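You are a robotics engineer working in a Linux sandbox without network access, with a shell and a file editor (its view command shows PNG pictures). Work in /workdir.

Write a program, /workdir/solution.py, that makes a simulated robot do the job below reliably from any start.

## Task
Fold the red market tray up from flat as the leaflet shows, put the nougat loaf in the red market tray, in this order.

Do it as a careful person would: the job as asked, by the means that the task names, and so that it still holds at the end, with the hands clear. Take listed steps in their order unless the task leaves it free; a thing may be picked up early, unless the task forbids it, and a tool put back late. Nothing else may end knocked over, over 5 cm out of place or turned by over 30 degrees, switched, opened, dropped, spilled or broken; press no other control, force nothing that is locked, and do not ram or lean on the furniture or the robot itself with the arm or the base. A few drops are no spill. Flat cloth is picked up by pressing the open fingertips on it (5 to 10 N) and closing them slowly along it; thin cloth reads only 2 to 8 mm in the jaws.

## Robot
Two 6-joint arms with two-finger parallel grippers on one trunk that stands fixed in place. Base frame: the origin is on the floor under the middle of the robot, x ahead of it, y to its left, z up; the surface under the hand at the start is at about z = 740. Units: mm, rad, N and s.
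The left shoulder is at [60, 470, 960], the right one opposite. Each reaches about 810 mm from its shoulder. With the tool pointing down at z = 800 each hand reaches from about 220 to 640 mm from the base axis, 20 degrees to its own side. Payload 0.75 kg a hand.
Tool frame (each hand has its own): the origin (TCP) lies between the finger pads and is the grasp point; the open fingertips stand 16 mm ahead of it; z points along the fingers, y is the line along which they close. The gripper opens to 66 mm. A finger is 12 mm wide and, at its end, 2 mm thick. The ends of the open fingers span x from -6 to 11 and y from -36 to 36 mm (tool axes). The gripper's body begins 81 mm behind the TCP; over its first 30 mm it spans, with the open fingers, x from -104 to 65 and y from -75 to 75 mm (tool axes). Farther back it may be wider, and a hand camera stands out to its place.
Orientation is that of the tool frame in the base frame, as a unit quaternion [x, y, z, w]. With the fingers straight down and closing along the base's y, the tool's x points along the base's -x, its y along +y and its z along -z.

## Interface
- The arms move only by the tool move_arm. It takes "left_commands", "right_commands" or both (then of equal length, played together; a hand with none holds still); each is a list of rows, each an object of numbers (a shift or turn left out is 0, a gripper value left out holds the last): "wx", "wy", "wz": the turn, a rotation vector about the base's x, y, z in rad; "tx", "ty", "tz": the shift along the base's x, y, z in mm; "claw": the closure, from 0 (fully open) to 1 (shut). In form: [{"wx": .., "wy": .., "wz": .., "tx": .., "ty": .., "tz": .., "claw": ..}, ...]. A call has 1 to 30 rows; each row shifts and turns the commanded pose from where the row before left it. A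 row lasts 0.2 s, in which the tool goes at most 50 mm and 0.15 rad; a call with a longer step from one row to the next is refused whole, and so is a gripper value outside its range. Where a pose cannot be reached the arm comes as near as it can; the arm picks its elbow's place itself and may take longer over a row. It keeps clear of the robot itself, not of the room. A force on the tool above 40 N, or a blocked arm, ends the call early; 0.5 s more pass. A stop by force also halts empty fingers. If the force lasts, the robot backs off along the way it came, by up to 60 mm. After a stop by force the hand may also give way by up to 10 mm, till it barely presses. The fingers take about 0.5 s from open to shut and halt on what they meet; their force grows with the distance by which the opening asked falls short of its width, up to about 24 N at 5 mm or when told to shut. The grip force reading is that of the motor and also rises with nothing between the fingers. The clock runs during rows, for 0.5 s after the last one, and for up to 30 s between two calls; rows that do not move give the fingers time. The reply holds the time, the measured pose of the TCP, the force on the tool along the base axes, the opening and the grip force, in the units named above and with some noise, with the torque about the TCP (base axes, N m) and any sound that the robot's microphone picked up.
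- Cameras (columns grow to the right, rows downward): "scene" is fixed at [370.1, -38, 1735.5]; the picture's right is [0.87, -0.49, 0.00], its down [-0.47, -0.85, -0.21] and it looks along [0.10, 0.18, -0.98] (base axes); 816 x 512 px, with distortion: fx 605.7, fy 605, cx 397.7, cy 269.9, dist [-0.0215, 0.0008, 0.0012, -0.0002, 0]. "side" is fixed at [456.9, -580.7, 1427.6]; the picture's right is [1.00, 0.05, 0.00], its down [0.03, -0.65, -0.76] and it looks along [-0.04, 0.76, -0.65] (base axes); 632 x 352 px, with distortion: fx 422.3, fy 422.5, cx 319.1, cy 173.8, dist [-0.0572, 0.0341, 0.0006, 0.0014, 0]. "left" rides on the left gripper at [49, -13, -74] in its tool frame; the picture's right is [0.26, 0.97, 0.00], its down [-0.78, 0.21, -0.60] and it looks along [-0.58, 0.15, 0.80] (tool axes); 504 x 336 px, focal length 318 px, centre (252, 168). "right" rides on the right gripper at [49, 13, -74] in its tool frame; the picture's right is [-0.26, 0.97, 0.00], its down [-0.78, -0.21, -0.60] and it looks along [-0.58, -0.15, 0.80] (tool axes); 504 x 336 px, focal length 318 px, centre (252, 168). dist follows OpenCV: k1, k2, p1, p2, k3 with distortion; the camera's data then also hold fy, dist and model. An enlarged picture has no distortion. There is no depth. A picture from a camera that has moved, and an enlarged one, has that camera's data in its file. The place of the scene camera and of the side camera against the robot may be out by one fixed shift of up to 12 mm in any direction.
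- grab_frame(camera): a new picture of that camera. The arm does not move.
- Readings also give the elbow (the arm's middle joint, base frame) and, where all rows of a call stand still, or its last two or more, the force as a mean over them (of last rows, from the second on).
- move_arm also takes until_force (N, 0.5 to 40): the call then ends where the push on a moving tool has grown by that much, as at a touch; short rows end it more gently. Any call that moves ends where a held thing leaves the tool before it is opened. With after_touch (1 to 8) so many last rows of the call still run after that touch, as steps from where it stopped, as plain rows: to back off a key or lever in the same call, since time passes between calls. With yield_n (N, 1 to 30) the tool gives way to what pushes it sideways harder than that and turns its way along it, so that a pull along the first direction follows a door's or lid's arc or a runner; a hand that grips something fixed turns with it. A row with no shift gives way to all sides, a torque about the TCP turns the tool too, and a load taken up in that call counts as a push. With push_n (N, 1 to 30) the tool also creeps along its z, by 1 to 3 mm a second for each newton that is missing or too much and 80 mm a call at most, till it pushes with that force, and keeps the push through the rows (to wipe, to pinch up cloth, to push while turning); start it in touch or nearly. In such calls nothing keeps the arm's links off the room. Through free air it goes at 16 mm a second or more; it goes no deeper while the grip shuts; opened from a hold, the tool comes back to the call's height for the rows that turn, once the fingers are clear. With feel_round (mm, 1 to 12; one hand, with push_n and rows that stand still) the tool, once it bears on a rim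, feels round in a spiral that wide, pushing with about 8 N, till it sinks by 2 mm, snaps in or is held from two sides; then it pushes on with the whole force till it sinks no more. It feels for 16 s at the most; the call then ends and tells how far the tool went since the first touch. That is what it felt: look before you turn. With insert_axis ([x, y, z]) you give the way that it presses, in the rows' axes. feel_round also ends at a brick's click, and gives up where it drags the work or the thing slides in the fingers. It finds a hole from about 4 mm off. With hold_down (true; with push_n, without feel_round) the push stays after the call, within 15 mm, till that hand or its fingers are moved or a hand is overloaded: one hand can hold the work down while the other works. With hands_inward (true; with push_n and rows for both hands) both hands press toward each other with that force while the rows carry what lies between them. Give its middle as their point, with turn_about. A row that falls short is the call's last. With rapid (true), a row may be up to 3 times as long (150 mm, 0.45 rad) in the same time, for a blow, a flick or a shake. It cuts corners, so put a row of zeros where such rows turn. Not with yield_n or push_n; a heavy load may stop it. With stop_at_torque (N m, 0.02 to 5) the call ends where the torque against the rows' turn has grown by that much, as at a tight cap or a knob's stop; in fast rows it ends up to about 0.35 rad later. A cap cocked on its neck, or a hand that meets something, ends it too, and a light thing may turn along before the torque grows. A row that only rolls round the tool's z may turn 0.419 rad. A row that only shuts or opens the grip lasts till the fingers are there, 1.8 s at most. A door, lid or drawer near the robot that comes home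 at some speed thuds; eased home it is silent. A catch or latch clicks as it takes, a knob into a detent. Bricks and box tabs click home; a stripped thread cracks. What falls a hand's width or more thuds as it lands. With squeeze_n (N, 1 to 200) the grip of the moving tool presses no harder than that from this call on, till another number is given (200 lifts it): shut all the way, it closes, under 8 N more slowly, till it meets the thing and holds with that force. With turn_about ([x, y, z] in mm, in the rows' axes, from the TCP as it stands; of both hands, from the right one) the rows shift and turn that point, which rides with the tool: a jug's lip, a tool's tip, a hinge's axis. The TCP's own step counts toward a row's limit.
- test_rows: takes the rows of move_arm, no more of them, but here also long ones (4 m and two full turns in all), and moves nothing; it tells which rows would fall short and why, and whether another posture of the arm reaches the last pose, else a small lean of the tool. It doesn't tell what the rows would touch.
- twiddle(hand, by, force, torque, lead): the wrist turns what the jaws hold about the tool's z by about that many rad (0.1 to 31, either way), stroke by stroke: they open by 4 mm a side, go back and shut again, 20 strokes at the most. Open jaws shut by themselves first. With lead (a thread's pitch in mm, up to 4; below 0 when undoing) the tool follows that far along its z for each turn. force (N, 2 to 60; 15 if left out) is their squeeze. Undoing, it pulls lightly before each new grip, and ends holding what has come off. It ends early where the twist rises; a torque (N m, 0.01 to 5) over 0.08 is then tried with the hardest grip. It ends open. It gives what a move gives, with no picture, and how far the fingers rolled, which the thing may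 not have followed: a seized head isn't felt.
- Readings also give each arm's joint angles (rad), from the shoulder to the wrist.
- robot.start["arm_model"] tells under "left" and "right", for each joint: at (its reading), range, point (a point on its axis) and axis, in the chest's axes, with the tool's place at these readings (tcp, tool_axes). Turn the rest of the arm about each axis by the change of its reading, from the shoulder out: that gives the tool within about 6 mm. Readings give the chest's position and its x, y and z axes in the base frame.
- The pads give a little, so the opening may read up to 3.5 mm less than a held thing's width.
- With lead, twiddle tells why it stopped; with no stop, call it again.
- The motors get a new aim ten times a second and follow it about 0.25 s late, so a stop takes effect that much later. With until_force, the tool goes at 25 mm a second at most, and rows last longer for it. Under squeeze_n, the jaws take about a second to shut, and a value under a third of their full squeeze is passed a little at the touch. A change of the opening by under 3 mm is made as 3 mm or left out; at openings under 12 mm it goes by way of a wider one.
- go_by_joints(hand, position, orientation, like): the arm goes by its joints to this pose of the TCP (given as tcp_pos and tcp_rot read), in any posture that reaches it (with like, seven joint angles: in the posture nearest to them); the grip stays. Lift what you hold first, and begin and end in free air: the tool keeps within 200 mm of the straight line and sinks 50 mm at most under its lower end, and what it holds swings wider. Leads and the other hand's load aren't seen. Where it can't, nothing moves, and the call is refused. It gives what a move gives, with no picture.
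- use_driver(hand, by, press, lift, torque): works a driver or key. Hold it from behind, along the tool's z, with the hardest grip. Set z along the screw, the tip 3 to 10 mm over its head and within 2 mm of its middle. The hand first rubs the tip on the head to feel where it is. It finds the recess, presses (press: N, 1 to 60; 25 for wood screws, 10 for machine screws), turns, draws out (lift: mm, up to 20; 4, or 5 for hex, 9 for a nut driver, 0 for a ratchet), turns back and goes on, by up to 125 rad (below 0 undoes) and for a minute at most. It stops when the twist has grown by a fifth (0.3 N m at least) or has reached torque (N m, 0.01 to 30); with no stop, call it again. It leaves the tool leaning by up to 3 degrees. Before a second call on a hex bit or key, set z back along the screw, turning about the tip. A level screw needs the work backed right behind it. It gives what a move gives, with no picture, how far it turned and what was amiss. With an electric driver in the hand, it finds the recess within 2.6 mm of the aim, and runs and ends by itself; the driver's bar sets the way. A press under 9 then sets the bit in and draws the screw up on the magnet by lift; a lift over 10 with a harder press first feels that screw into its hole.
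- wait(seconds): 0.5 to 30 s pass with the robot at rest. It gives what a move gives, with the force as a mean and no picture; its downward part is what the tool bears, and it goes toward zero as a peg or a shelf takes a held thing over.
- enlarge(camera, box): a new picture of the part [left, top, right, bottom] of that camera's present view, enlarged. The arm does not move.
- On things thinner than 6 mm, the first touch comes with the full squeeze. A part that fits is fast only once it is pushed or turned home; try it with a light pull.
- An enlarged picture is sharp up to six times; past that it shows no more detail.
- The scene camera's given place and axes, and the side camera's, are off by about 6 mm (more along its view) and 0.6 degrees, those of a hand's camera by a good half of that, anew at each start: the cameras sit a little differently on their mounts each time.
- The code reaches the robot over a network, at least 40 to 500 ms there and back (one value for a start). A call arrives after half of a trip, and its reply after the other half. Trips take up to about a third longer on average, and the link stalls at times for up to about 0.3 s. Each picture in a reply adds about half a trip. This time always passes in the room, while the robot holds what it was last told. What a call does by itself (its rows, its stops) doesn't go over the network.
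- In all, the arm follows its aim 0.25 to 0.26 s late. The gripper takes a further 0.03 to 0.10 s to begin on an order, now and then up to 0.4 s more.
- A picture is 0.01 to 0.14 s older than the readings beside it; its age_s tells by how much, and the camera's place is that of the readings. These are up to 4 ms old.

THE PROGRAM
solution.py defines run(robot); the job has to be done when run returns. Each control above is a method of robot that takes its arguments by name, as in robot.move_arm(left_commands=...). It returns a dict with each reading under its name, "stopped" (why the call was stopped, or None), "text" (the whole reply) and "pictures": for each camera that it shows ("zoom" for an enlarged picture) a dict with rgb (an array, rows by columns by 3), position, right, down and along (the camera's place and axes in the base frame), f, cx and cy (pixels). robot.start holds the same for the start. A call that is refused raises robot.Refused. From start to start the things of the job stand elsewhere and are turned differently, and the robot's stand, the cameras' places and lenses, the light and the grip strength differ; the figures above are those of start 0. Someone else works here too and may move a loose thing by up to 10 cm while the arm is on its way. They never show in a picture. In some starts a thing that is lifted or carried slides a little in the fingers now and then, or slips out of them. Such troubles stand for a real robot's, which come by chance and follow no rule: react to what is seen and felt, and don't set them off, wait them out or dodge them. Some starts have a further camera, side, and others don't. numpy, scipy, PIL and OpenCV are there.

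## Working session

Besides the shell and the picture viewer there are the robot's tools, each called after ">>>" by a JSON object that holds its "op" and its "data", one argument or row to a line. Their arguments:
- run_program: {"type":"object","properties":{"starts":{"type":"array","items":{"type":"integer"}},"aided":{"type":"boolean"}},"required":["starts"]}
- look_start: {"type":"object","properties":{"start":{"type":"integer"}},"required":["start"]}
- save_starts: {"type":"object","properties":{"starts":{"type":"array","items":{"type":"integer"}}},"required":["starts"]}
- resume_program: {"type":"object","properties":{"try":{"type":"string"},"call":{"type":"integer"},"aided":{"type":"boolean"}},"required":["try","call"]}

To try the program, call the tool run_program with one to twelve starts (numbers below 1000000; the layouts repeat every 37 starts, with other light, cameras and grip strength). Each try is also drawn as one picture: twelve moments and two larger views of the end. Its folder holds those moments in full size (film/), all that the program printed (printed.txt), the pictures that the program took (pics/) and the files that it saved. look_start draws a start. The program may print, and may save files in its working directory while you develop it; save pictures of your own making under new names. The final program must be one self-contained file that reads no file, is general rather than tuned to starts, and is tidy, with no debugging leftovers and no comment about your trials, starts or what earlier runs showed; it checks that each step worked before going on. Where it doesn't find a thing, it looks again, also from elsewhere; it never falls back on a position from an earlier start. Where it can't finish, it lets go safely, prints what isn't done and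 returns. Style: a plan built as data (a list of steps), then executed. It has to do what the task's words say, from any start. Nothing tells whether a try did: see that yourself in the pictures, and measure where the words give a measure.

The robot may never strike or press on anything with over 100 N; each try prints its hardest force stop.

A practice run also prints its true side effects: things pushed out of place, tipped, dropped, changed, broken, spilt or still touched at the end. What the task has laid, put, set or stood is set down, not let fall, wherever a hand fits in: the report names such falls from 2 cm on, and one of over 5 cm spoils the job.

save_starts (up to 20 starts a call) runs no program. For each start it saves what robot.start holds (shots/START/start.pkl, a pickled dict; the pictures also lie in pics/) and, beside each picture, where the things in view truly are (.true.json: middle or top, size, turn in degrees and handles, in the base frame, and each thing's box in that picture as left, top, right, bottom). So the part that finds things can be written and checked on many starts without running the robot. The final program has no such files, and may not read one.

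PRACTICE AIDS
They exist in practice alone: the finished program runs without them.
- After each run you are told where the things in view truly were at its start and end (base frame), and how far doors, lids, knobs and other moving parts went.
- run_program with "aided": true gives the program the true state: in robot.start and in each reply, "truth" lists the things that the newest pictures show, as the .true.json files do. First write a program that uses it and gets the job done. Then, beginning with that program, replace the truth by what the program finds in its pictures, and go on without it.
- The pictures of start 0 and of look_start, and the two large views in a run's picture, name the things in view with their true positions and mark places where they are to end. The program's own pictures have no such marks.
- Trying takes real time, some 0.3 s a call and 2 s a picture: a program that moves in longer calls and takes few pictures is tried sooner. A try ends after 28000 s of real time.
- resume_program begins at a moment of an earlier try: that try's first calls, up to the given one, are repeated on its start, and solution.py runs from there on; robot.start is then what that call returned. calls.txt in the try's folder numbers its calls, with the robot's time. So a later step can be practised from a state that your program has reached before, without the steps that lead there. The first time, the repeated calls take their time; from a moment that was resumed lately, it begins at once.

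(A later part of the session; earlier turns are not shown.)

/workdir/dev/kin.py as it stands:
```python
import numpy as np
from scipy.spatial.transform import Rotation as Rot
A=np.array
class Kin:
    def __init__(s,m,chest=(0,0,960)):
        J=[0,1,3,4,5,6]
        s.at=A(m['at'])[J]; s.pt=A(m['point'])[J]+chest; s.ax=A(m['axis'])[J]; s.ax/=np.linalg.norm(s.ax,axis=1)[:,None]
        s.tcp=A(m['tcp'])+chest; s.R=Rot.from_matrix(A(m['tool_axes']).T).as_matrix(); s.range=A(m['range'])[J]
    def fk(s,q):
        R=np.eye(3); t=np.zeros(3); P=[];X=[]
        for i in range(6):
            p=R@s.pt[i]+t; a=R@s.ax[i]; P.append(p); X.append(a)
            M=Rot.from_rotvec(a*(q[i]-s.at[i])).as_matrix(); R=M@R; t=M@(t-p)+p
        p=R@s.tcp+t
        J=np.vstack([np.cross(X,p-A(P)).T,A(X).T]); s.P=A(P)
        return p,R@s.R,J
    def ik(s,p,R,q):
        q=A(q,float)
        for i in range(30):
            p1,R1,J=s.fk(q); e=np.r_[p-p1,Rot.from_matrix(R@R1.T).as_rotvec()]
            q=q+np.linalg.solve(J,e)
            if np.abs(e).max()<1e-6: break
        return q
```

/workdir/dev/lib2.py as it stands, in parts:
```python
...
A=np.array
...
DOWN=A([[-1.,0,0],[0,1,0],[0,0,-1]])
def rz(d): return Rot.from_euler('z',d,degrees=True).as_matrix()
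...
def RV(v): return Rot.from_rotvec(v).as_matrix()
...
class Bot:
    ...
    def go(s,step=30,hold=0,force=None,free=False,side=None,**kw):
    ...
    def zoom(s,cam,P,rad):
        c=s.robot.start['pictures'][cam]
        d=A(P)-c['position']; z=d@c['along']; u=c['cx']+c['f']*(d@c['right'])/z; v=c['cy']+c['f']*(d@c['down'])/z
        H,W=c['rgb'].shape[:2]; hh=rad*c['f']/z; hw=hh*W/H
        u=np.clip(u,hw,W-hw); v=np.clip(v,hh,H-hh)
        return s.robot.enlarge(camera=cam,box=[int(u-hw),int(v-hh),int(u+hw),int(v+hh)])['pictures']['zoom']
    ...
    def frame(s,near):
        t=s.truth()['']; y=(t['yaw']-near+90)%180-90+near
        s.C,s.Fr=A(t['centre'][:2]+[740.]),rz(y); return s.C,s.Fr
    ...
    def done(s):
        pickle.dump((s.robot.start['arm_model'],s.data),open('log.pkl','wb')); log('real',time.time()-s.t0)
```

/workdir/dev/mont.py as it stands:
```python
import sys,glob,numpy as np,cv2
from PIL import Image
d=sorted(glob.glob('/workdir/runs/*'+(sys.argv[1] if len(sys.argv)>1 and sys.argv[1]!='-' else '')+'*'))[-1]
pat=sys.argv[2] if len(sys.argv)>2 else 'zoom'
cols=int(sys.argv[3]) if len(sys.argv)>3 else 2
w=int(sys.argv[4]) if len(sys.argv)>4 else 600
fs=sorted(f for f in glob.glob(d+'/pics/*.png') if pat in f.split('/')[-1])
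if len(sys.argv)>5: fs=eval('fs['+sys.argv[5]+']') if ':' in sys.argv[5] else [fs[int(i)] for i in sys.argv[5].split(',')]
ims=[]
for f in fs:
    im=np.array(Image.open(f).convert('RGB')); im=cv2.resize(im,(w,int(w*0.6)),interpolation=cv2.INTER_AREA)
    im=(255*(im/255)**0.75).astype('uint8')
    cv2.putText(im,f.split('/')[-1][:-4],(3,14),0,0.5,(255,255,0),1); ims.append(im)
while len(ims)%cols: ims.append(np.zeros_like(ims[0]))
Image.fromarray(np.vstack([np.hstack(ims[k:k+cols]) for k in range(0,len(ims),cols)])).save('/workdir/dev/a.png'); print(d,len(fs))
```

```bash
cd /workdir && cat $(ls -d runs/* | tail -1)/log.txt
```

```text
front wall [467.3  56.4 740. ]
press 0 F0 4.7 l tip [  8.1 -17.6   2.1] err [8.1 5.4 2.1] F [-1.1 -0.6 14.7] w 65.7  @423,8,741/100/0
  a 2.0 M -0.42 F [-13.2 -10.1  12.5]
  a 1.3 M -0.37 F [-12.9 -11.1  13. ]
  a 0.6 M -0.36 F [-13.4 -10.   13.4]
  a -0.1 M -0.34 F [-12.4  -9.4  13.2]
  a -0.8 M -0.36 F [-12.8  -9.9  12.8]
  a -1.5 M -0.36 F [-12.2  -9.3  13.8]
  a -2.2 M -0.25 F [-11.9  -9.3  13.4]
  a -2.9 M 0.61 F [-10.4  -8.   15. ]
sq l tip [ 15.2 -11.8  -0.1] err [ 7.1  5.8 -2.2] F [-1.3 -2.1 15.7] w 64.5  @423,9,741/100/0
35 l tip [15.1 37.7  0.2] err [ 0.1 17.3  0.3] F [-10.4  -4.2  17. ] w 51.0 lbe=1 @418,13,741/101/0
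back l tip [21.4 32.9 -0.3] err [ 6.5 12.4 -0.2] F [ 4.9  4.9 12.4] w 48.4 lbe=1 @418,14,741/101/0
open l tip [22.8 28.6  0.3] err [7.8 8.1 0.3] F [ 4.8  3.  11.5] w 65.4 lbe=1 @415,14,741/102/0
back wall [355.8  42.3 740. ]
press 0 F0 2.3 l tip [ -1.9 -22.8   0.6] err [-1.9  0.2  0.6] F [-5.9 -3.2 15.3] w 65.5 lbe=1 @411,16,741/102/0
  a 2.0 M 0.64 F [ 3.6  1.5 18. ]
  a 1.3 M 0.64 F [-6.3 -2.3 18.6]
sq l tip [ -2.8 -17.2   1.2] err [-0.9  5.6  0.6] F [-2.2  1.2 15.8] w 51.1  @410,16,741/103/0
35 l tip [-7.  11.  -3.8] err [-4.1  2.7 -4.8] F [-4.5 -6.7 15.2] w 49.4  @410,16,741/103/0
back l tip [-4.   9.6  1. ] err [-1.   1.2 -0. ] F [ 3.2  1.9 16.5] w 50.7  @410,16,741/103/0
open l tip [-3.5  7.7  1.2] err [-0.5 -0.7  0.2] F [ 3.4  1.7 15. ] w 56.4  @411,16,741/102/0
10s l tip [-3.5  7.6  1.2] err [-0.5 -0.8  0.2] F [ 2.   1.4 15.3] w 56.6  @411,16,741/102/0
real 35.278090715408325
```

```bash
cd /workdir
cat > dev/e10.py <<'E'
def run(robot):
    b=Bot(robot); rng=np.random.default_rng(1); out=[]
    b.go(right=([330,-380,950],DOWN),left=([330,500,950],DOWN),free=True)
    C,Fr=b.frame(90); b.Fr=np.eye(3)
    z=b.zoom('scene',C,140)
    for h,sg in(('left',1),('right',-1)):
        n=0
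        while n<14:
            R=RV(np.r_[rng.uniform(-.55,.55,2),0])@rz(-sg*rng.uniform(-30,130))@DOWN
            al=R@A([-.58,.15*sg,.8])
            if al[2]>-.55: continue
            d=rng.uniform(190,300); cam=C+np.r_[rng.uniform(-40,40,2),0]-al*d; p=cam-R@A([49,-13*sg,-74])
            W=p-200*R[:,2]
            if np.linalg.norm(W-[60,470*sg,960])>570 or p[2]<800 or p[0]<250 or W[0]<200 or p[0]>520: continue
            b.go(**{h:(p,R)},free=True,hold=2); pic=robot.grab_frame(camera=h)['pictures'][h]
            out.append((h,{k:v for k,v in b.r.items() if k not in('pictures','text')},pic)); n+=1
        b.go(**{h:([330,450*sg,950],DOWN)},free=True)
    pickle.dump((robot.start['arm_model'],z,out),open('views.pkl','wb')); b.done()
E
cat dev/kin.py dev/lib2.py dev/e10.py > solution.py; python3 -c "
import json
for k in range(37):
    T=json.load(open(f'shots/{k}/pics/000_scene.true.json')); T=T if isinstance(T,list) else T.get('things',T)
    d={t['name']:t for t in T}; t=d.get('red market tray'); l=d.get('nougat loaf')
    print(k,t and (t['centre'][:2],t['yaw']),l and (l['centre'][:2],l['yaw']),end=' | ')
" | tr -d ' ' | sed 's/\.0//g'
```

```text
0([428,219],83)([447,-132],-13)|1([423,8],100)([489,-341],-178)|2([466,177],82)([441,-196],140)|3([466,37],-51)([435,-216],-169)|4([522,216],-167)([416,-117],-87)|5([321,20],-123)([466,-218],158)|6([328,19],-53)([451,-222],-77)|7([392,112],84)([441,-232],-27)|8([533,230],-124)([417,-96],-137)|9([430,102],-115)([545,-157],-141)|10([281,128],98)([425,-168],-6)|11([506,218],-77)([406,-44],-112)|12([376,142],-114)([464,-132],-154)|13([453,226],94)([417,-118],-123)|14([383,44],89)([412,-231],118)|15([357,121],-90)([488,-121],-82)|16([382,244],87)([465,-109],34)|17([474,145],-74)([440,-203],-6)|18([473,57],-62)([422,-140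],-167)|19([459,73],-93)([440,-218],73)|20([295,176],-104)([408,-107],-6)|21([461,35],-82)([606,-270],-165)|22([465,173],98)([566,-189],-109)|23([411,105],61)([424,-120],-1)|24([468,9],-114)([517,-221],104)|25([443,285],132)([445,-241],144)|26([432,225],-97)([450,-135],-28)|27([411,106],-105)([494,-146],50)|28([445,103],170)([440,-219],-110)|29([362,38],42)([421,-206],105)|30([476,214],108)([420,-169],17)|31([303,160],92)([395,-249],-75)|32([489,109],91)([567,-191],57)|33([401,69],48)([466,-238],-103)|34([435,42],-107)([479,-307],-102)|35([520,212],-88)([432,-51],165)|36([424,136],-72)([554,-160],88)|
```

>>> {"op": "run_program", "data": {
  "starts": [1,9],
  "aided": true
}}

```text
start 1: the program ran to its end; ended at 123 s after 60 calls; force stops 0; side effects: none; picture: runs/016_start1/film.png
truly, at the start (base frame, mm): red market tray middle [423.0, 8.0, 741.0], turned 100.0 degrees; nougat loaf middle [489.0, -341.0, 757.0], turned -178.0 degrees; red market tray inside top [419.0, 7.0, 742.0], turned 100.0 degrees; red market tray right back ear middle [331.0, 104.0, 741.0], turned to 0.0 degrees (shut 90.0, open 0.0); red market tray right outer wall middle [403.0, 121.0, 741.0], turned to 0.0 degrees (shut 90.0, open 0.0); red market tray right wall top middle [398.0, 146.0, 741.0], turned to -0.0 degrees (shut 90.0, open 0.0); red market tray right inner wall middle [394.0, 171.0, 741.0], turned to -0.0 degrees (shut 90.0, open 0.0); red market tray back wall middle [348.0, -5.0, 741.0], turned to -0.0 degrees (shut 90.0, open 0.0); red market tray right front ear middle [476.0, 130.0, 741.0], turned to 0.0 degrees (shut 90.0, open 0.0); red market tray front wall middle [497.0, 21.0, 741.0], turned to -0.0 degrees (shut 90.0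, open 0.0); red market tray left back ear middle [370.0, -114.0, 741.0], turned to 0.0 degrees (shut 90.0, open 0.0); red market tray left inner wall middle [452.0, -155.0, 741.0], turned to -0.0 degrees (shut 90.0, open 0.0); red market tray left wall top middle [448.0, -130.0, 741.0], turned to -0.0 degrees (shut 90.0, open 0.0); red market tray left outer wall middle [443.0, -105.0, 741.0], turned to 0.0 degrees (shut 90.0, open 0.0); red market tray left front ear middle [515.0, -88.0, 741.0], turned to -0.0 degrees (shut 90.0, open 0.0); leaflet middle [714.0, 13.0, 873.0], turned -74.0 degrees
truly, at the end (base frame, mm): red market tray middle [423.0, 8.0, 741.0], turned 100.0 degrees; nougat loaf middle [489.0, -341.0, 757.0], turned -178.0 degrees; red market tray inside top [419.0, 7.0, 742.0], turned 100.0 degrees; red market tray right inner wall middle [394.0, 171.0, 741.0], turned to -0.0 degrees (shut 90.0, open 0.0); red market tray right wall top middle [398.0, 146.0, 741.0], turned to -0.0 degrees (shut 90.0, open 0.0); red market tray left inner wall middle [452.0, -155.0, 741.0], turned to -0.0 degrees (shut 90.0, open 0.0); red market tray left back ear middle [370.0, -114.0, 741.0], turned to 0.0 degrees (shut 90.0, open 0.0); red market tray left wall top middle [448.0, -130.0, 741.0], turned to -0.0 degrees (shut 90.0, open 0.0); red market tray right outer wall middle [403.0, 121.0, 741.0], turned to 0.0 degrees (shut 90.0, open 0.0); red market tray right back ear middle [331.0, 104.0, 741.0], turned to 0.0 degrees (shut 90.0, open 0.0); red market tray right front ear middle [476.0, 130.0, 741.0], turned to 0.0 degrees (shut 90.0, open 0.0); red market tray left outer wall middle [443.0, -105.0, 741.0], turned to 0.0 degrees (shut 90.0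, open 0.0)
truly, parts that move: red market tray right back ear turns from 90 (shut) to 0 (open) degrees: 0 at the start, 0 to 0 on the way, 0 at the end; red market tray right outer wall turns from 90 (shut) to 0 (open) degrees: 0 at the start, 0 to 0 on the way, 0 at the end; red market tray right wall top turns from 90 (shut) to 0 (open) degrees: -0 at the start, -0 to -0 on the way, -0 at the end; red market tray right inner wall turns from 90 (shut) to 0 (open) degrees: -0 at the start, -0 to -0 on the way, -0 at the end; red market tray back wall turns from 90 (shut) to 0 (open) degrees: -0 at the start, -0 to -0 on the way, -0 at the end; red market tray right front ear turns from 90 (shut) to 0 (open) degrees: 0 at the start, 0 to 0 on the way, 0 at the end; red market tray front wall turns from 90 (shut) to 0 (open) degrees: -0 at the start, -0 to -0 on the way, -0 at the end; red market tray left back ear turns from 90 (shut) to 0 (open) degrees: 0 at the start, 0 to 0 on the way, 0 at the end

start 9: the program ran to its end; ended at 105 s after 60 calls; force stops 0; side effects: none; picture: runs/016_start9/film.png
truly, at the start (base frame, mm): red market tray middle [430.0, 102.0, 741.0], turned -115.0 degrees; nougat loaf middle [545.0, -157.0, 757.0], turned -141.0 degrees; red market tray inside top [434.0, 101.0, 742.0], turned -115.0 degrees; red market tray right inner wall middle [360.0, -48.0, 741.0], turned to -0.0 degrees (shut 90.0, open 0.0); red market tray right wall top middle [371.0, -25.0, 741.0], turned to -0.0 degrees (shut 90.0, open 0.0); red market tray right outer wall middle [382.0, -1.0, 741.0], turned to 0.0 degrees (shut 90.0, open 0.0); red market tray right back ear middle [450.0, -29.0, 741.0], turned to 0.0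 degrees (shut 90.0, open 0.0); red market tray right front ear middle [316.0, 33.0, 741.0], turned to 0.0 degrees (shut 90.0, open 0.0); red market tray left front ear middle [410.0, 234.0, 741.0], turned to -0.0 degrees (shut 90.0, open 0.0); red market tray front wall middle [361.0, 134.0, 741.0], turned to -0.0 degrees (shut 90.0, open 0.0); red market tray left outer wall middle [478.0, 206.0, 741.0], turned to 0.0 degrees (shut 90.0, open 0.0); red market tray left wall top middle [489.0, 229.0, 741.0], turned to -0.0 degrees (shut 90.0, open 0.0); red market tray left inner wall middle [500.0, 252.0, 741.0], turned to -0.0 degrees (shut 90.0, open 0.0); red market tray back wall middle [498.0, 70.0, 741.0], turned to -0.0 degrees (shut 90.0, open 0.0); red market tray left back ear middle [544.0, 171.0, 741.0], turned to 0.0 degrees (shut 90.0, open 0.0)
truly, at the end (base frame, mm): red market tray middle [430.0, 102.0, 741.0], turned -115.0 degrees; nougat loaf middle [545.0, -157.0, 757.0], turned -141.0 degrees; red market tray inside top [434.0, 101.0, 742.0], turned -115.0 degrees; red market tray left front ear middle [410.0, 234.0, 741.0], turned to -0.0 degrees (shut 90.0, open 0.0); red market tray left inner wall middle [500.0, 252.0, 741.0], turned to -0.0 degrees (shut 90.0, open 0.0); red market tray left wall top middle [489.0, 229.0, 741.0], turned to -0.0 degrees (shut 90.0, open 0.0); red market tray left outer wall middle [478.0, 206.0, 741.0], turned to 0.0 degrees (shut 90.0, open 0.0); red market tray front wall middle [361.0, 134.0, 741.0], turned to -0.0 degrees (shut 90.0, open 0.0); red market tray left back ear middle [544.0, 171.0, 741.0], turned to 0.0 degrees (shut 90.0, open 0.0)
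truly, parts that move: red market tray right inner wall turns from 90 (shut) to 0 (open) degrees: -0 at the start, -0 to -0 on the way, -0 at the end; red market tray right wall top turns from 90 (shut) to 0 (open) degrees: -0 at the start, -0 to -0 on the way, -0 at the end; red market tray right outer wall turns from 90 (shut) to 0 (open) degrees: 0 at the start, 0 to 0 on the way, 0 at the end; red market tray right back ear turns from 90 (shut) to 0 (open) degrees: 0 at the start, 0 to 0 on the way, 0 at the end; red market tray right front ear turns from 90 (shut) to 0 (open) degrees: 0 at the start, 0 to 0 on the way, 0 at the end; red market tray left front ear turns from 90 (shut) to 0 (open) degrees: -0 at the start, -0 to -0 on the way, -0 at the end; red market tray front wall turns from 90 (shut) to 0 (open) degrees: -0 at the start, -0 to -0 on the way, -0 at the end; red market tray left outer wall turns from 90 (shut) to 0 (open) degrees: 0 at the start, 0 to 0 on the way, 0 at the end
```

```bash
cd /workdir && python3 dev/mont.py 016 '.png' 5 290 0:20
```

```text
/workdir/runs/016_start9 20
```

View /workdir/dev/a.png

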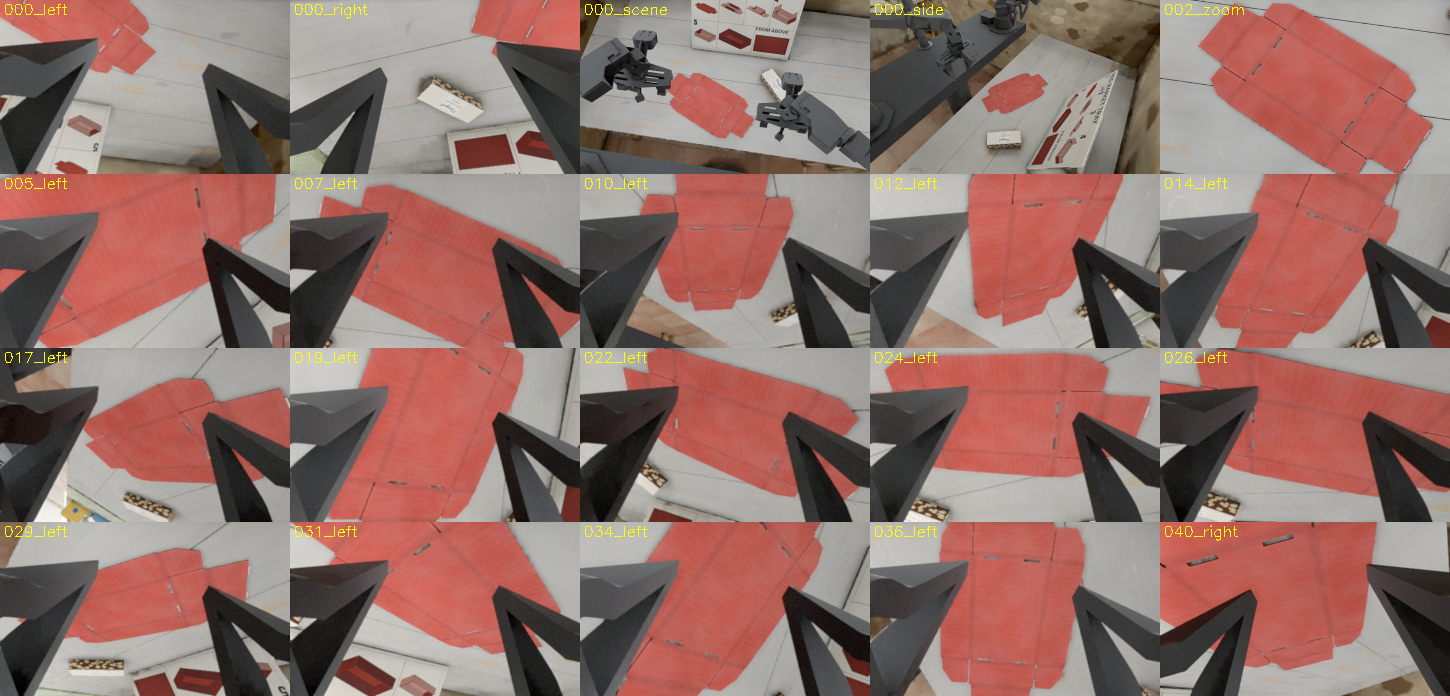

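```bash
cd /workdir && cat > dev/rect.py <<'E'
import pickle,numpy as np,cv2,sys
from PIL import Image
from scipy.spatial.transform import Rotation as Rot
m,c,out=pickle.load(open('runs/016_start9/views.pkl','rb'))
print({k:v for k,v in c.items() if k!='rgb'}); print({k:v for k,v in out[0][2].items() if k!='rgb'})
R=Rot.from_euler('z',-115,degrees=True).as_matrix(); s=3.5
V,U=np.meshgrid(np.arange(115,-115,-1/s),np.arange(-205,205,1/s),indexing='ij')
P=np.stack([U,V,U*0],-1)@R.T+[430,102,742]-c['position']; z=P@c['along']
u=c['cx']+c['f']*(P@c['right'])/z; v=c['cy']+c['f']*(P@c['down'])/z
im=cv2.remap(np.ascontiguousarray(c['rgb']),u.astype('f4'),v.astype('f4'),cv2.INTER_CUBIC)
Image.fromarray(im).save('dev/a.png')
r=im[...,0].astype(float); g=im[...,1]; red=(r-g)>0.5*np.median((r-g)[300:500,600:800])
for uu in (-185,-170,-150,-140,-130,-125,-120,-115,-110,-100,-60,0,60,100,110,115,120,125,130,140,150,170,185):
    col=red[:,int((uu+205)*s)]; e=np.nonzero(np.diff(col.astype(int)))[0]; print(uu,(115-(e+.5)/s).round(1))
for vv in (-95,-90,-85,-80,-70,-60,-40,-20,0,20,40,60,70,80,85,90,95):
    col=red[int((115-vv)*s)]; e=np.nonzero(np.diff(col.astype(int)))[0]; print('v',vv,((e+.5)/s-205).round(1))
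E
python3 dev/rect.py
```

```text
{'position': array([ 1.676e+02, -8.000e-01,  1.638e+03]), 'right': array([ 0.1516, -0.9884,  0.    ]), 'down': array([-0.9262, -0.142 , -0.3491]), 'along': array([ 0.3451,  0.0529, -0.9371]), 'f': 1707.3, 'cx': 522.2, 'cy': 154.2, 'age_s': 0.038}
{'position': array([350.9, 127. , 901.9]), 'right': array([0.6699, 0.6687, 0.3225]), 'down': array([ 0.5308, -0.7351,  0.4217]), 'along': array([ 0.5191, -0.1112, -0.8475]), 'f': 318.5, 'cx': 252.0, 'cy': 168.0, 'age_s': 0.027}
-185 []
-170 [ 58.3 -37.1]
-150 [ 59.1 -38.6]
-140 [ 60.  -39.1]
-130 [ 91.1  90.6  90.3  88.6  88.   69.7  63.4 -42.6 -47.7 -71.4]
-125 [ 95.1  64.6  63.7 -42.9 -43.7 -74.3]
-120 [ 97.7  64.6  63.7 -42.9 -43.7 -77.4]
-115 [100.9  64.6  63.7 -42.9 -43.7 -80.3]
-110 [103.7  64.6  63.7 -42.9 -43.7 -83.1]
-100 [106.9  64.6  63.7 -42.9 -43.7 -86. ]
-60 [109.4 -88.9]
0 [109.4 -89.1]
60 [109.1 -89.1]
100 [107.4  64.3  62.9 -43.1 -44.6 -87.4]
110 [106.6  64.3  63.1 -43.4 -44.6 -86.9]
115 [106.3  64.3  63.1 -43.4 -44.6 -86.6]
120 [104.9  64.3  63.1 -43.4 -44.6 -84.6]
125 [101.7  64.   63.4 -43.4 -44.6 -81.7]
130 [ 98.9  64.   63.4 -43.4 -44.6 -79.1]
140 [ 93.1  65.7  63.1 -43.4 -46.6 -72.9]
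150 [ 59.4 -40. ]
170 [ 58.3 -38.9]
185 [ 57.1 -38. ]
v -95 []
v -90 []
v -85 [-106.9  119.1]
v -80 [-115.7  128.6]
v -70 [-130.6  142. ]
v -60 [-130.6  142. ]
v -40 [-132.9  153.4  153.7  154. ]
v -20 [-182.9  -82.3  -78.9   90.    93.7  194.6]
v 0 [-182.  194.]
v 20 [-182.  194.]
v 40 [-182.6  -82.3  -78.6   90.3   94.   194.9]
v 60 [-133.1  144.6]
v 70 [-130.3  142.3]
v 80 [-130.3  142.6]
v 85 [-130.3  142.6]
v 90 [-130.3  142.6]
v 95 [-125.1  136.6]
```

View /workdir/dev/a.png

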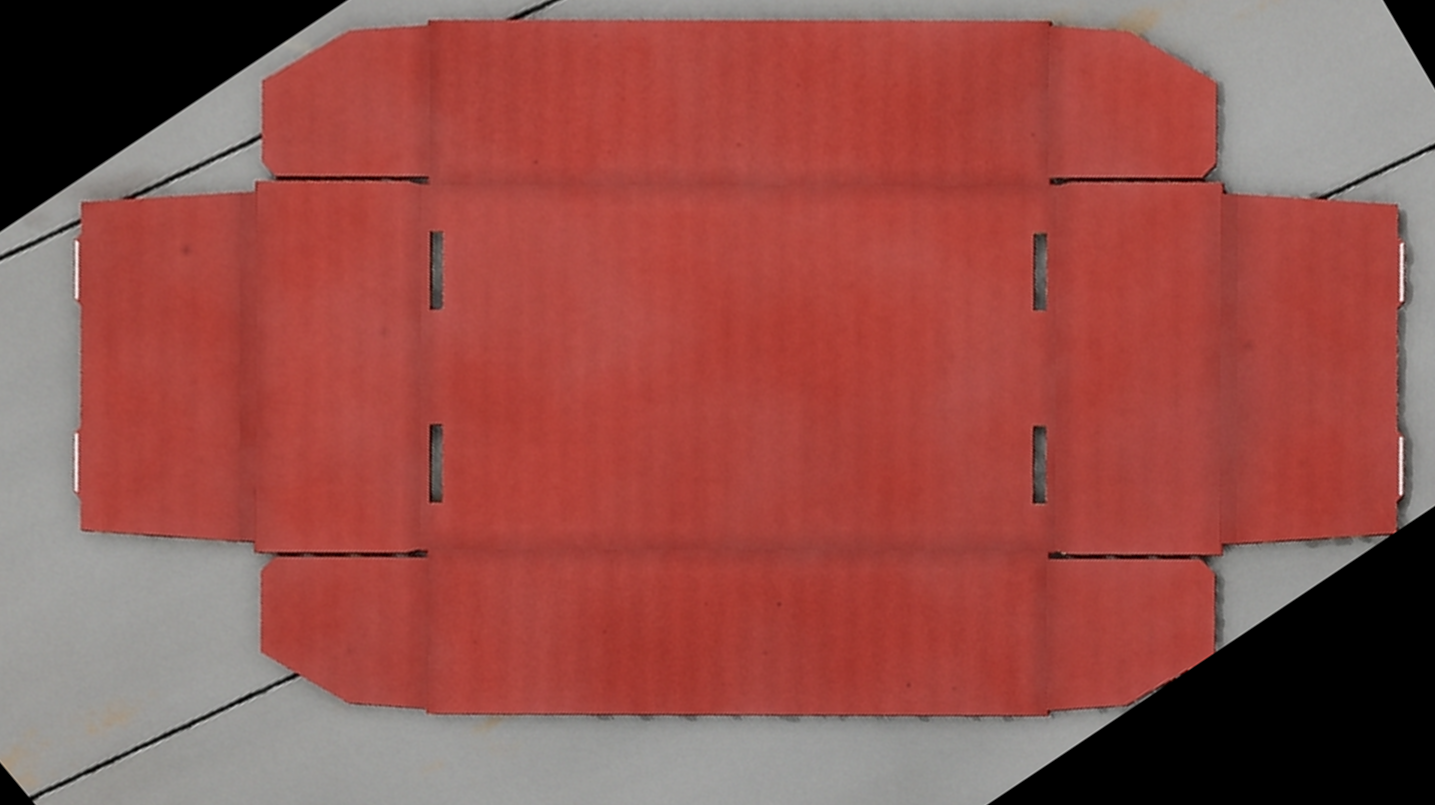

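```bash
cd /workdir
cat > dev/pnp.py <<'E'
import numpy as np,cv2
from scipy.spatial.transform import Rotation as Rot
from scipy.ndimage import map_coordinates
A=np.array
Q=[(0,99.1),(88.7,99.1),(88.7,97.5),(111,96),(136.4,81.5),(136.4,57),(138.5,53),(138.5,50),(188.1,46.8),(188.1,0)]
def outline(step=4):
    P=[];T=[]
    for su in(1,-1):
        for sv in(1,-1):
            q=A(Q)*[su,sv]
            for a,b in zip(q,q[1:]):
                L=np.linalg.norm(b-a)
                if L<10: continue
                t=(b-a)/L; n=int(L/step)
                for s in (np.arange(n)+.5)/n:
                    p=a+(b-a)*s
                    if abs(p[0])>188 and 15<abs(p[1])<40: continue
                    P.append([*p,0]); T.append([-t[1]*su*sv,t[0]*su*sv,0])
    return A(P),A(T)
OP,ON=outline()
def proj(P,c,pos,Rc):
    d=(P-pos)@Rc; return A([c['cx'],c['cy']])-.5+c['f']*d[:,:2]/np.maximum(d[:,2:],1)
def pnp(c,C,Fr):
    im=c['rgb'].astype('f4'); red=im[...,0]-(im[...,1]+im[...,2])/2; g=im[...,1]
    m=red>0.35*im[...,0]+8; lev=np.median(red[m]); tab=np.percentile(g[~m],75); H,W=g.shape
    pos=c['position'].copy(); Rc=Rot.from_matrix(A([c['right'],c['down'],c['along']]).T).as_matrix()
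    P0=OP@Fr.T+C; N=ON@Fr.T; pos0,R0=pos.copy(),Rc.copy(); x=np.zeros(6); piv=pos+Rc[:,2]*0
    cam=lambda x:(pos0+x[:3],Rot.from_rotvec(x[3:]/200).as_matrix()@R0)
    for rng in(60,45,30,20,12,8,5,4,4):
        pos,Rc=cam(x); P=P0+[0,0,1]*(np.einsum('ij,ij->i',pos-P0,N)<0)[:,None]*1.8+[0,0,.1]
        p=proj(P,c,pos,Rc); t=proj(P+np.cross([0,0,1],N),c,pos,Rc)-p; n=np.c_[t[:,1],-t[:,0]]; n/=np.linalg.norm(n,axis=1)[:,None]
        n*=np.sign(np.einsum('ij,ij->i',proj(P+N,c,pos,Rc)-p,n))[:,None]
        s=np.arange(-rng-5,rng+6); xy=p[:,None]+n[:,None]*s[None,:,None]
        r=map_coordinates(red,[xy[...,1],xy[...,0]],order=1,cval=np.nan); gg=map_coordinates(g,[xy[...,1],xy[...,0]],order=1,cval=np.nan)
        i=np.arange(4,len(s)-6); half=(r[:,i-3]+r[:,i+4])/2
        ok=(r[:,i]>=half)&(r[:,i+1]<half)&(r[:,i-3]>.65*lev)&(r[:,i+4]<.25*lev)&(gg[:,i+5]>.6*tab)
        d=s[i]+(r[:,i]-half)/(r[:,i]-r[:,i+1]+1e-6); d=np.where(ok,d,1e3); e=d[np.arange(len(d)),np.abs(d).argmin(1)]; k=np.abs(e)<=rng
        tgt=p[k]+n[k]*e[k,None]; f=lambda x:np.einsum('ij,ij->i',proj(P[k],c,*cam(x))-tgt,n[k])
        for it in range(3):
            r0=f(x); J=A([(f(x+d*.01)-r0)/.01 for d in np.eye(6)]).T; sc=max(.5,rng/6); w=1/(1+(r0/sc)**2)/sc**2/4
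            Hs=J.T@(J*w[:,None])+np.eye(6)/15**2; x=x-np.linalg.solve(Hs,J.T@(w*r0)+x/15**2)
    return cam(x),k.sum(),np.median(np.abs(r0)),np.linalg.inv(Hs)
E
cat > dev/an1.py <<'E'
import pickle,sys
exec(open('dev/pnp.py').read()); exec(open('dev/kin.py').read())
np.set_printoptions(precision=1,suppress=True,linewidth=200)
from scipy.optimize import least_squares
for run in sys.argv[1:]:
    m,z,out=pickle.load(open(f'runs/{run}/views.pkl','rb')); D=[]
    for h,r,c in out:
        t=[t for t in r['truth'] if t['name']=='red market tray'][0]; C=A(t['centre'][:2]+[740.]); Fr=Rot.from_euler('z',t['yaw'],degrees=True).as_matrix()
        (pos,Rc),n,res,cov=pnp(c,C,Fr); R0=A([c['right'],c['down'],c['along']]).T; dR=Rc@R0.T
        p=A(r[h+'_tcp_pos']); R=Rot.from_quat(r[h+'_tcp_rot']).as_matrix(); pt=pos+dR@(p-c['position'])
        w=Rot.from_matrix(dR).as_rotvec(); q=A(r[h+'_joint angles'])[[0,1,3,4,5,6]]
        print(h[0],n,'%.2f'%res,'sd',np.sqrt(np.diag(cov)),'dp',pt-p,'dw',np.degrees(w),'tool',np.degrees(R.T@w),'q',q)
        D.append((h,q,p,R,c,pos,Rc,cov,C,Fr))
    pickle.dump((m,D),open(f'runs/{run}/pnp.pkl','wb'))
E
python3 dev/an1.py 016_start1 016_start9
```

```text
l 142 0.11 sd [1.9 1.3 1.6 0.7 1.7 0.4] dp [ 4.1  6.6 -1.3] dw [0.7 3.1 1.9] tool [ 0.9  2.5 -2.5] q [0.9 0.7 1.1 0.4 1.4 0.5]
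l 151 0.08 sd [0.7 0.5 1.3 0.5 0.9 0.4] dp [ 6.9  0.6 -3.7] dw [-0.8  3.8  2.4] tool [ 2.  -2.5 -3.2] q [ 0.5  0.6  1.3  0.2  1.1 -1.8]
l 131 0.08 sd [1.  2.9 0.7 0.9 1.1 0.3] dp [12.5  6.6 -6.6] dw [0.1 3.  3.8] tool [ 2.6  0.1 -4.1] q [ 0.9  0.3  2.  -0.3  0.4 -1.1]
l 121 0.12 sd [1.1 0.6 0.5 0.4 0.9 0.3] dp [10.   8.6 -5.6] dw [0.2 2.5 3.7] tool [ 3.   0.4 -3.3] q [ 0.9  0.5  1.5 -0.3  1.1 -0.7]
l 184 0.11 sd [0.6 0.3 0.5 0.3 0.6 0.2] dp [ 6.4 -0.4 -0.3] dw [-1.   3.6  2.1] tool [ 2.9 -1.3 -2.9] q [ 0.5  0.5  1.6  0.6  1.2 -1.2]
l 66 0.10 sd [5.  1.9 3.9 0.8 4.9 0.4] dp [12.4 11.4 -3.8] dw [0.2 1.6 3.9] tool [ 3.1  1.2 -2.5] q [ 1.2  0.9  1.  -0.6  1.4 -0.5]
l 128 0.08 sd [1.4 0.6 1.5 0.5 1.5 0.4] dp [ 5.8  2.3 -2.7] dw [-0.4  3.7  2.1] tool [ 2.   1.7 -3.4] q [ 0.7  0.4  1.7  0.6  0.9 -0.1]
l 123 0.08 sd [1.7 1.2 0.8 0.7 1.4 0.4] dp [ 5.6  5.9 -2.4] dw [0.4 3.2 2.4] tool [ 2.1  2.1 -2.7] q [ 0.8  0.6  1.2  0.2  1.4 -0. ]
l 93 0.09 sd [0.8 2.5 2.7 0.8 2.  0.9] dp [ 8.   9.6 -5. ] dw [0.7 2.9 3.1] tool [ 0.4  2.6 -3.5] q [1.  0.6 1.4 0.  0.9 0.5]
l 149 0.13 sd [0.6 0.4 0.8 0.3 0.7 0.3] dp [ 9.1  7.4 -6.9] dw [0.1 2.9 3.4] tool [ 1.5  1.7 -3.8] q [ 0.9  0.2  2.  -0.   0.6 -0.2]
l 102 0.08 sd [0.5 1.5 1.1 0.8 0.6 0.8] dp [ 8.5 12.8 -6. ] dw [0.8 2.1 3.4] tool [-2.1  1.8 -3. ] q [ 1.2  0.9  1.  -0.3  1.1  1.5]
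l 75 0.08 sd [3.4 1.9 4.3 0.8 4.3 0.4] dp [11.  11.6 -4.4] dw [0.4 1.3 3.7] tool [ 2.4  1.8 -2.5] q [ 1.2  0.9  0.9 -0.5  1.5 -0.3]
l 139 0.07 sd [1.  2.2 1.2 0.8 0.9 0.4] dp [ 7.8  2.6 -4.9] dw [-0.5  3.6  2.8] tool [ 2.5 -1.6 -3.6] q [ 0.7  0.7  1.4  0.1  0.9 -1.5]
l 91 0.05 sd [1.9 2.6 1.9 1.2 1.9 0.9] dp [ 5.9  7.8 -3. ] dw [0.6 3.2 2.2] tool [ 1.3  2.5 -2.8] q [0.9 0.8 1.1 0.2 1.3 0.3]
r 104 0.07 sd [1.2 1.1 0.6 0.5 1.1 0.4] dp [-2.2  3.8  4.1] dw [1.9 0.5 0.7] tool [-1.1 -1.3 -1.3] q [ 0.6  0.8  1.   0.3  1.5 -0.6]
r 90 0.07 sd [0.8 3.3 2.2 1.3 1.4 1.5] dp [-1.2  3.5 -0.2] dw [0.2 0.9 0.6] tool [-0.8  0.4 -0.6] q [ 1.1  0.7  1.3 -0.2  1.1  0.3]
r 86 0.07 sd [1.3 2.9 1.6 0.9 1.2 0.9] dp [-0.8  2.7  3.3] dw [1.  0.2 0.4] tool [-0.7 -0.8 -0.4] q [ 0.9  0.6  1.5  0.3  0.8 -0.5]
r 105 0.11 sd [1.2 0.4 0.8 0.5 1.1 0.3] dp [-4.  -2.3 -1.7] dw [0.2 1.  0.4] tool [-0.7 -0.8 -0.2] q [ 0.9  0.6  1.6 -0.4  0.7 -1. ]
r 88 0.06 sd [0.4 3.  2.4 0.9 1.4 1.3] dp [4.4 0.9 2.3] dw [-0.3  0.5  0.3] tool [ 0.3  0.5 -0.2] q [ 1.1  0.6  1.6 -0.2  0.6  1.4]
r 159 0.11 sd [1.5 0.8 0.8 0.5 1.1 0.3] dp [-5.  -0.8  0.7] dw [1.3 1.1 1.1] tool [-0.2 -1.8 -1. ] q [ 0.7  0.7  1.   0.   1.4 -1.4]
r 132 0.11 sd [0.3 2.1 2.2 0.6 1.2 0.8] dp [ 2.8  1.6 -0.3] dw [-0.3  0.4  0.4] tool [ 0.1  0.5 -0.4] q [ 1.2  0.7  1.4 -0.3  0.9  1.2]
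r 156 0.10 sd [0.6 2.3 1.3 0.9 0.8 0.8] dp [-2.1  3.  -2.1] dw [0.3 1.4 0.9] tool [-1.1  0.5 -1.3] q [ 1.2  0.7  1.1 -0.2  1.6  0.4]
r 116 0.08 sd [1.1 2.1 1.  0.8 0.9 0.4] dp [4.3 4.4 5.4] dw [ 1.4 -0.3  0.2] tool [-1.2 -0.6 -0.7] q [ 0.7  0.6  1.5  0.7  1.  -0.1]
r 120 0.06 sd [1.1 3.8 1.5 1.5 1.  1.3] dp [4.4 1.3 2.4] dw [0.2 0.1 0.4] tool [-0.2  0.3 -0.3] q [1.  0.4 1.7 0.2 0.7 1.2]
r 139 0.10 sd [3.3 2.2 2.6 1.2 2.6 0.5] dp [1.3 4.6 3.5] dw [1.9 0.4 1. ] tool [-1.4 -0.  -1.7] q [0.8 0.7 1.  0.5 1.6 0.3]
r 124 0.08 sd [0.6 4.  0.8 1.3 0.6 1.8] dp [-1.6  2.8 -3. ] dw [-0.2  1.5  0.7] tool [-0.9  0.6 -1.2] q [ 1.2  0.9  0.9 -0.4  1.6  0.4]
r 105 0.06 sd [1.5 2.  0.6 0.6 1.  0.5] dp [-0.5  3.4  6.8] dw [2.2 0.1 0.4] tool [-0.8 -1.6 -1.3] q [ 0.6  0.9  1.1  0.6  1.4 -0.9]
r 91 0.09 sd [1.3 2.6 1.3 0.7 1.1 0.7] dp [-2.7  1.4  1.4] dw [0.6 0.6 0.5] tool [-0.8 -0.5 -0.4] q [ 0.9  0.6  1.6 -0.   0.8 -0.4]
l 78 0.10 sd [2.1 1.9 1.3 0.8 1.8 0.9] dp [-4.2 -3.5  9.2] dw [ 0.5 -0.6  0.6] tool [-0.6  0.3 -0.7] q [ 0.9  0.8  1.2 -0.3  1.4  0. ]
l 138 0.15 sd [1.3 1.4 0.7 0.7 0.9 0.4] dp [ 0.1 -2.2 10.3] dw [ 1.  -0.1  0.7] tool [-0.8 -0.  -1. ] q [0.7 0.5 1.5 0.4 1.3 0.3]
l 173 0.19 sd [0.8 0.5 0.7 0.5 0.7 0.2] dp [-1.8  7.3  8.1] dw [0.3 0.6 0.7] tool [ 0.5  0.  -0.8] q [ 0.4  0.5  1.5  0.2  1.  -2. ]
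l 146 0.16 sd [1.1 1.1 1.2 0.7 0.7 0.5] dp [-6.4  7.4  6.2] dw [0.  0.2 0.4] tool [ 0.2  0.1 -0.4] q [ 0.6  0.2  2.2 -0.1  0.3 -1.5]
l 121 0.19 sd [1.  1.1 0.9 0.7 0.7 0.4] dp [-5.7  4.1  8.8] dw [ 0.2 -0.2  0.6] tool [-0.1  0.4 -0.5] q [ 0.8  0.3  1.8 -0.3  0.9 -0.8]
l 174 0.17 sd [0.6 0.3 1.2 0.6 0.6 0.3] dp [-2.6  5.6  9.2] dw [0.6 0.4 0.5] tool [ 0.1  0.4 -0.8] q [ 0.3  0.5  1.8  0.5  1.2 -1.4]
l 78 0.11 sd [1.8 2.6 1.6 1.1 1.5 1.3] dp [-6.9  0.1  7.9] dw [ 0.1 -0.8  0.6] tool [-0.4  0.6 -0.7] q [ 1.1  0.6  1.6 -0.7  1.2 -0.4]
l 157 0.16 sd [0.6 1.1 0.9 0.7 0.4 0.4] dp [-3.9  1.8  9.9] dw [0.7 0.3 0.5] tool [-0.5  0.3 -0.7] q [ 0.6  0.3  1.9  0.6  0.9 -0.4]
l 160 0.14 sd [0.7 1.2 0.6 0.8 0.5 0.3] dp [-2.8 -0.7 10.6] dw [ 0.7 -0.1  0.8] tool [-0.5  0.3 -0.9] q [ 0.6  0.5  1.6  0.2  1.2 -0.2]
l 134 0.11 sd [0.9 1.4 1.6 0.5 1.1 0.6] dp [-4.9 -1.4  8.6] dw [ 0.5 -0.4  0.7] tool [-0.7 -0.1 -0.6] q [0.9 0.4 1.8 0.1 0.7 0.3]
l 137 0.14 sd [0.8 1.  1.6 0.6 0.7 0.7] dp [-8.6  2.5  6.3] dw [ 0.1 -0.1  0.6] tool [-0.3  0.1 -0.6] q [ 0.6  0.1  2.3  0.1  0.5 -0.5]
l 135 0.11 sd [0.6 0.9 1.2 0.6 1.  0.4] dp [-2.7 -5.3  8.4] dw [ 0.4 -0.5  0.8] tool [-0.5 -0.6 -0.6] q [ 1.1  0.6  1.5 -0.4  0.9  1.5]
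l 88 0.14 sd [2.1 2.8 2.2 1.1 2.  1.4] dp [-6.2  0.   8.2] dw [ 0.1 -0.7  0.3] tool [-0.5  0.3 -0.5] q [ 1.1  0.6  1.5 -0.6  1.2 -0.2]
l 121 0.17 sd [1.9 1.3 0.5 0.8 1.2 0.3] dp [-1.4  1.  12. ] dw [ 0.5 -0.4  0.8] tool [ 0.3  0.5 -0.8] q [ 0.8  0.8  0.9 -0.3  1.6 -1.4]
r 107 0.10 sd [1.1 1.6 0.7 0.6 0.8 0.4] dp [-1.6 -0.7  3.8] dw [ 0.8 -1.  -0.7] tool [ 0.8 -1.2  0.3] q [ 1.   0.9  1.1  0.2  1.  -0.3]
r 114 0.08 sd [2.1 2.6 1.4 1.4 2.1 0.4] dp [-1.4  1.8  5.8] dw [ 1.6 -1.  -0. ] tool [ 1.7 -0.7  0.5] q [ 1.   0.8  1.1 -0.3  1.  -1. ]
r 148 0.16 sd [0.3 0.8 0.8 0.4 0.6 0.4] dp [-7.8  4.4  3.7] dw [ 0.9 -0.2 -0.1] tool [-0.9 -0.2  0.3] q [ 1.2  0.9  1.  -0.2  0.9  1.4]
r 102 0.07 sd [2.4 2.6 1.1 1.1 1.8 0.6] dp [-3.  -1.7  2.8] dw [ 0.2 -0.8 -0.8] tool [ 0.1 -1.1  0.3] q [0.8 0.9 1.1 0.6 1.1 0.1]
r 183 0.12 sd [0.8 1.  1.  0.5 0.7 0.3] dp [-6.6  3.6  5. ] dw [ 0.7 -0.4 -0.4] tool [-0.8 -0.3  0.3] q [1.1 0.7 1.2 0.1 0.9 1.3]
r 123 0.11 sd [1.1 1.7 0.5 0.6 0.9 0.3] dp [-2.   0.4  4.3] dw [ 1.1 -1.  -0.4] tool [ 0.9 -1.2  0.4] q [ 1.   0.8  1.1 -0.   1.  -0.3]
r 125 0.13 sd [0.9 1.1 0.5 0.5 0.9 0.3] dp [-2.   1.5  4.9] dw [ 1.1 -0.9 -0.3] tool [ 0.8 -1.1  0.4] q [ 1.1  0.8  1.2 -0.2  0.9 -0.3]
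r 160 0.13 sd [0.6 0.7 1.  0.4 0.7 0.3] dp [-5.1  1.3  4.3] dw [ 0.8 -0.7 -0.5] tool [-0.1 -1.1  0.4] q [1.1 0.7 1.2 0.  1.  0.5]
r 124 0.13 sd [1.7 1.1 1.  0.8 1.5 0.5] dp [-3.4  0.4  4.3] dw [ 0.6 -0.8 -0.7] tool [ 0.1 -1.1  0.4] q [0.9 0.6 1.2 0.2 1.1 0.2]
r 161 0.16 sd [1.2 0.7 0.7 0.6 0.9 0.2] dp [-1.2 -0.7  3.1] dw [ 0.5 -1.1 -0.7] tool [ 0.8 -1.1  0.4] q [ 0.8  0.8  1.   0.3  1.4 -0.3]
r 130 0.13 sd [0.4 0.7 1.5 0.5 0.9 0.5] dp [-7.3  3.3  2.9] dw [ 0.8 -0.6 -0.3] tool [-0.7 -0.7  0.4] q [ 1.2  0.9  1.  -0.1  1.1  1.1]
r 141 0.10 sd [0.2 1.1 1.6 0.4 0.9 0.7] dp [-8.8  3.4  2.7] dw [ 0.9 -0.2  0. ] tool [-0.9 -0.2  0.1] q [ 1.2  0.7  1.4 -0.2  0.5  1.5]
r 165 0.16 sd [1.2 0.8 0.9 0.5 1.  0.3] dp [-3.1  1.2  4.5] dw [ 1.1 -1.  -0.1] tool [ 0.7 -1.3  0.4] q [ 1.1  0.7  1.1 -0.3  1.3 -0.1]
r 103 0.09 sd [1.  2.7 1.4 0.9 1.3 0.7] dp [-5.6  0.9  4.2] dw [ 0.9 -0.4 -0.4] tool [-0.5 -0.8  0.4] q [1.1 0.7 1.4 0.  0.6 0.6]
```

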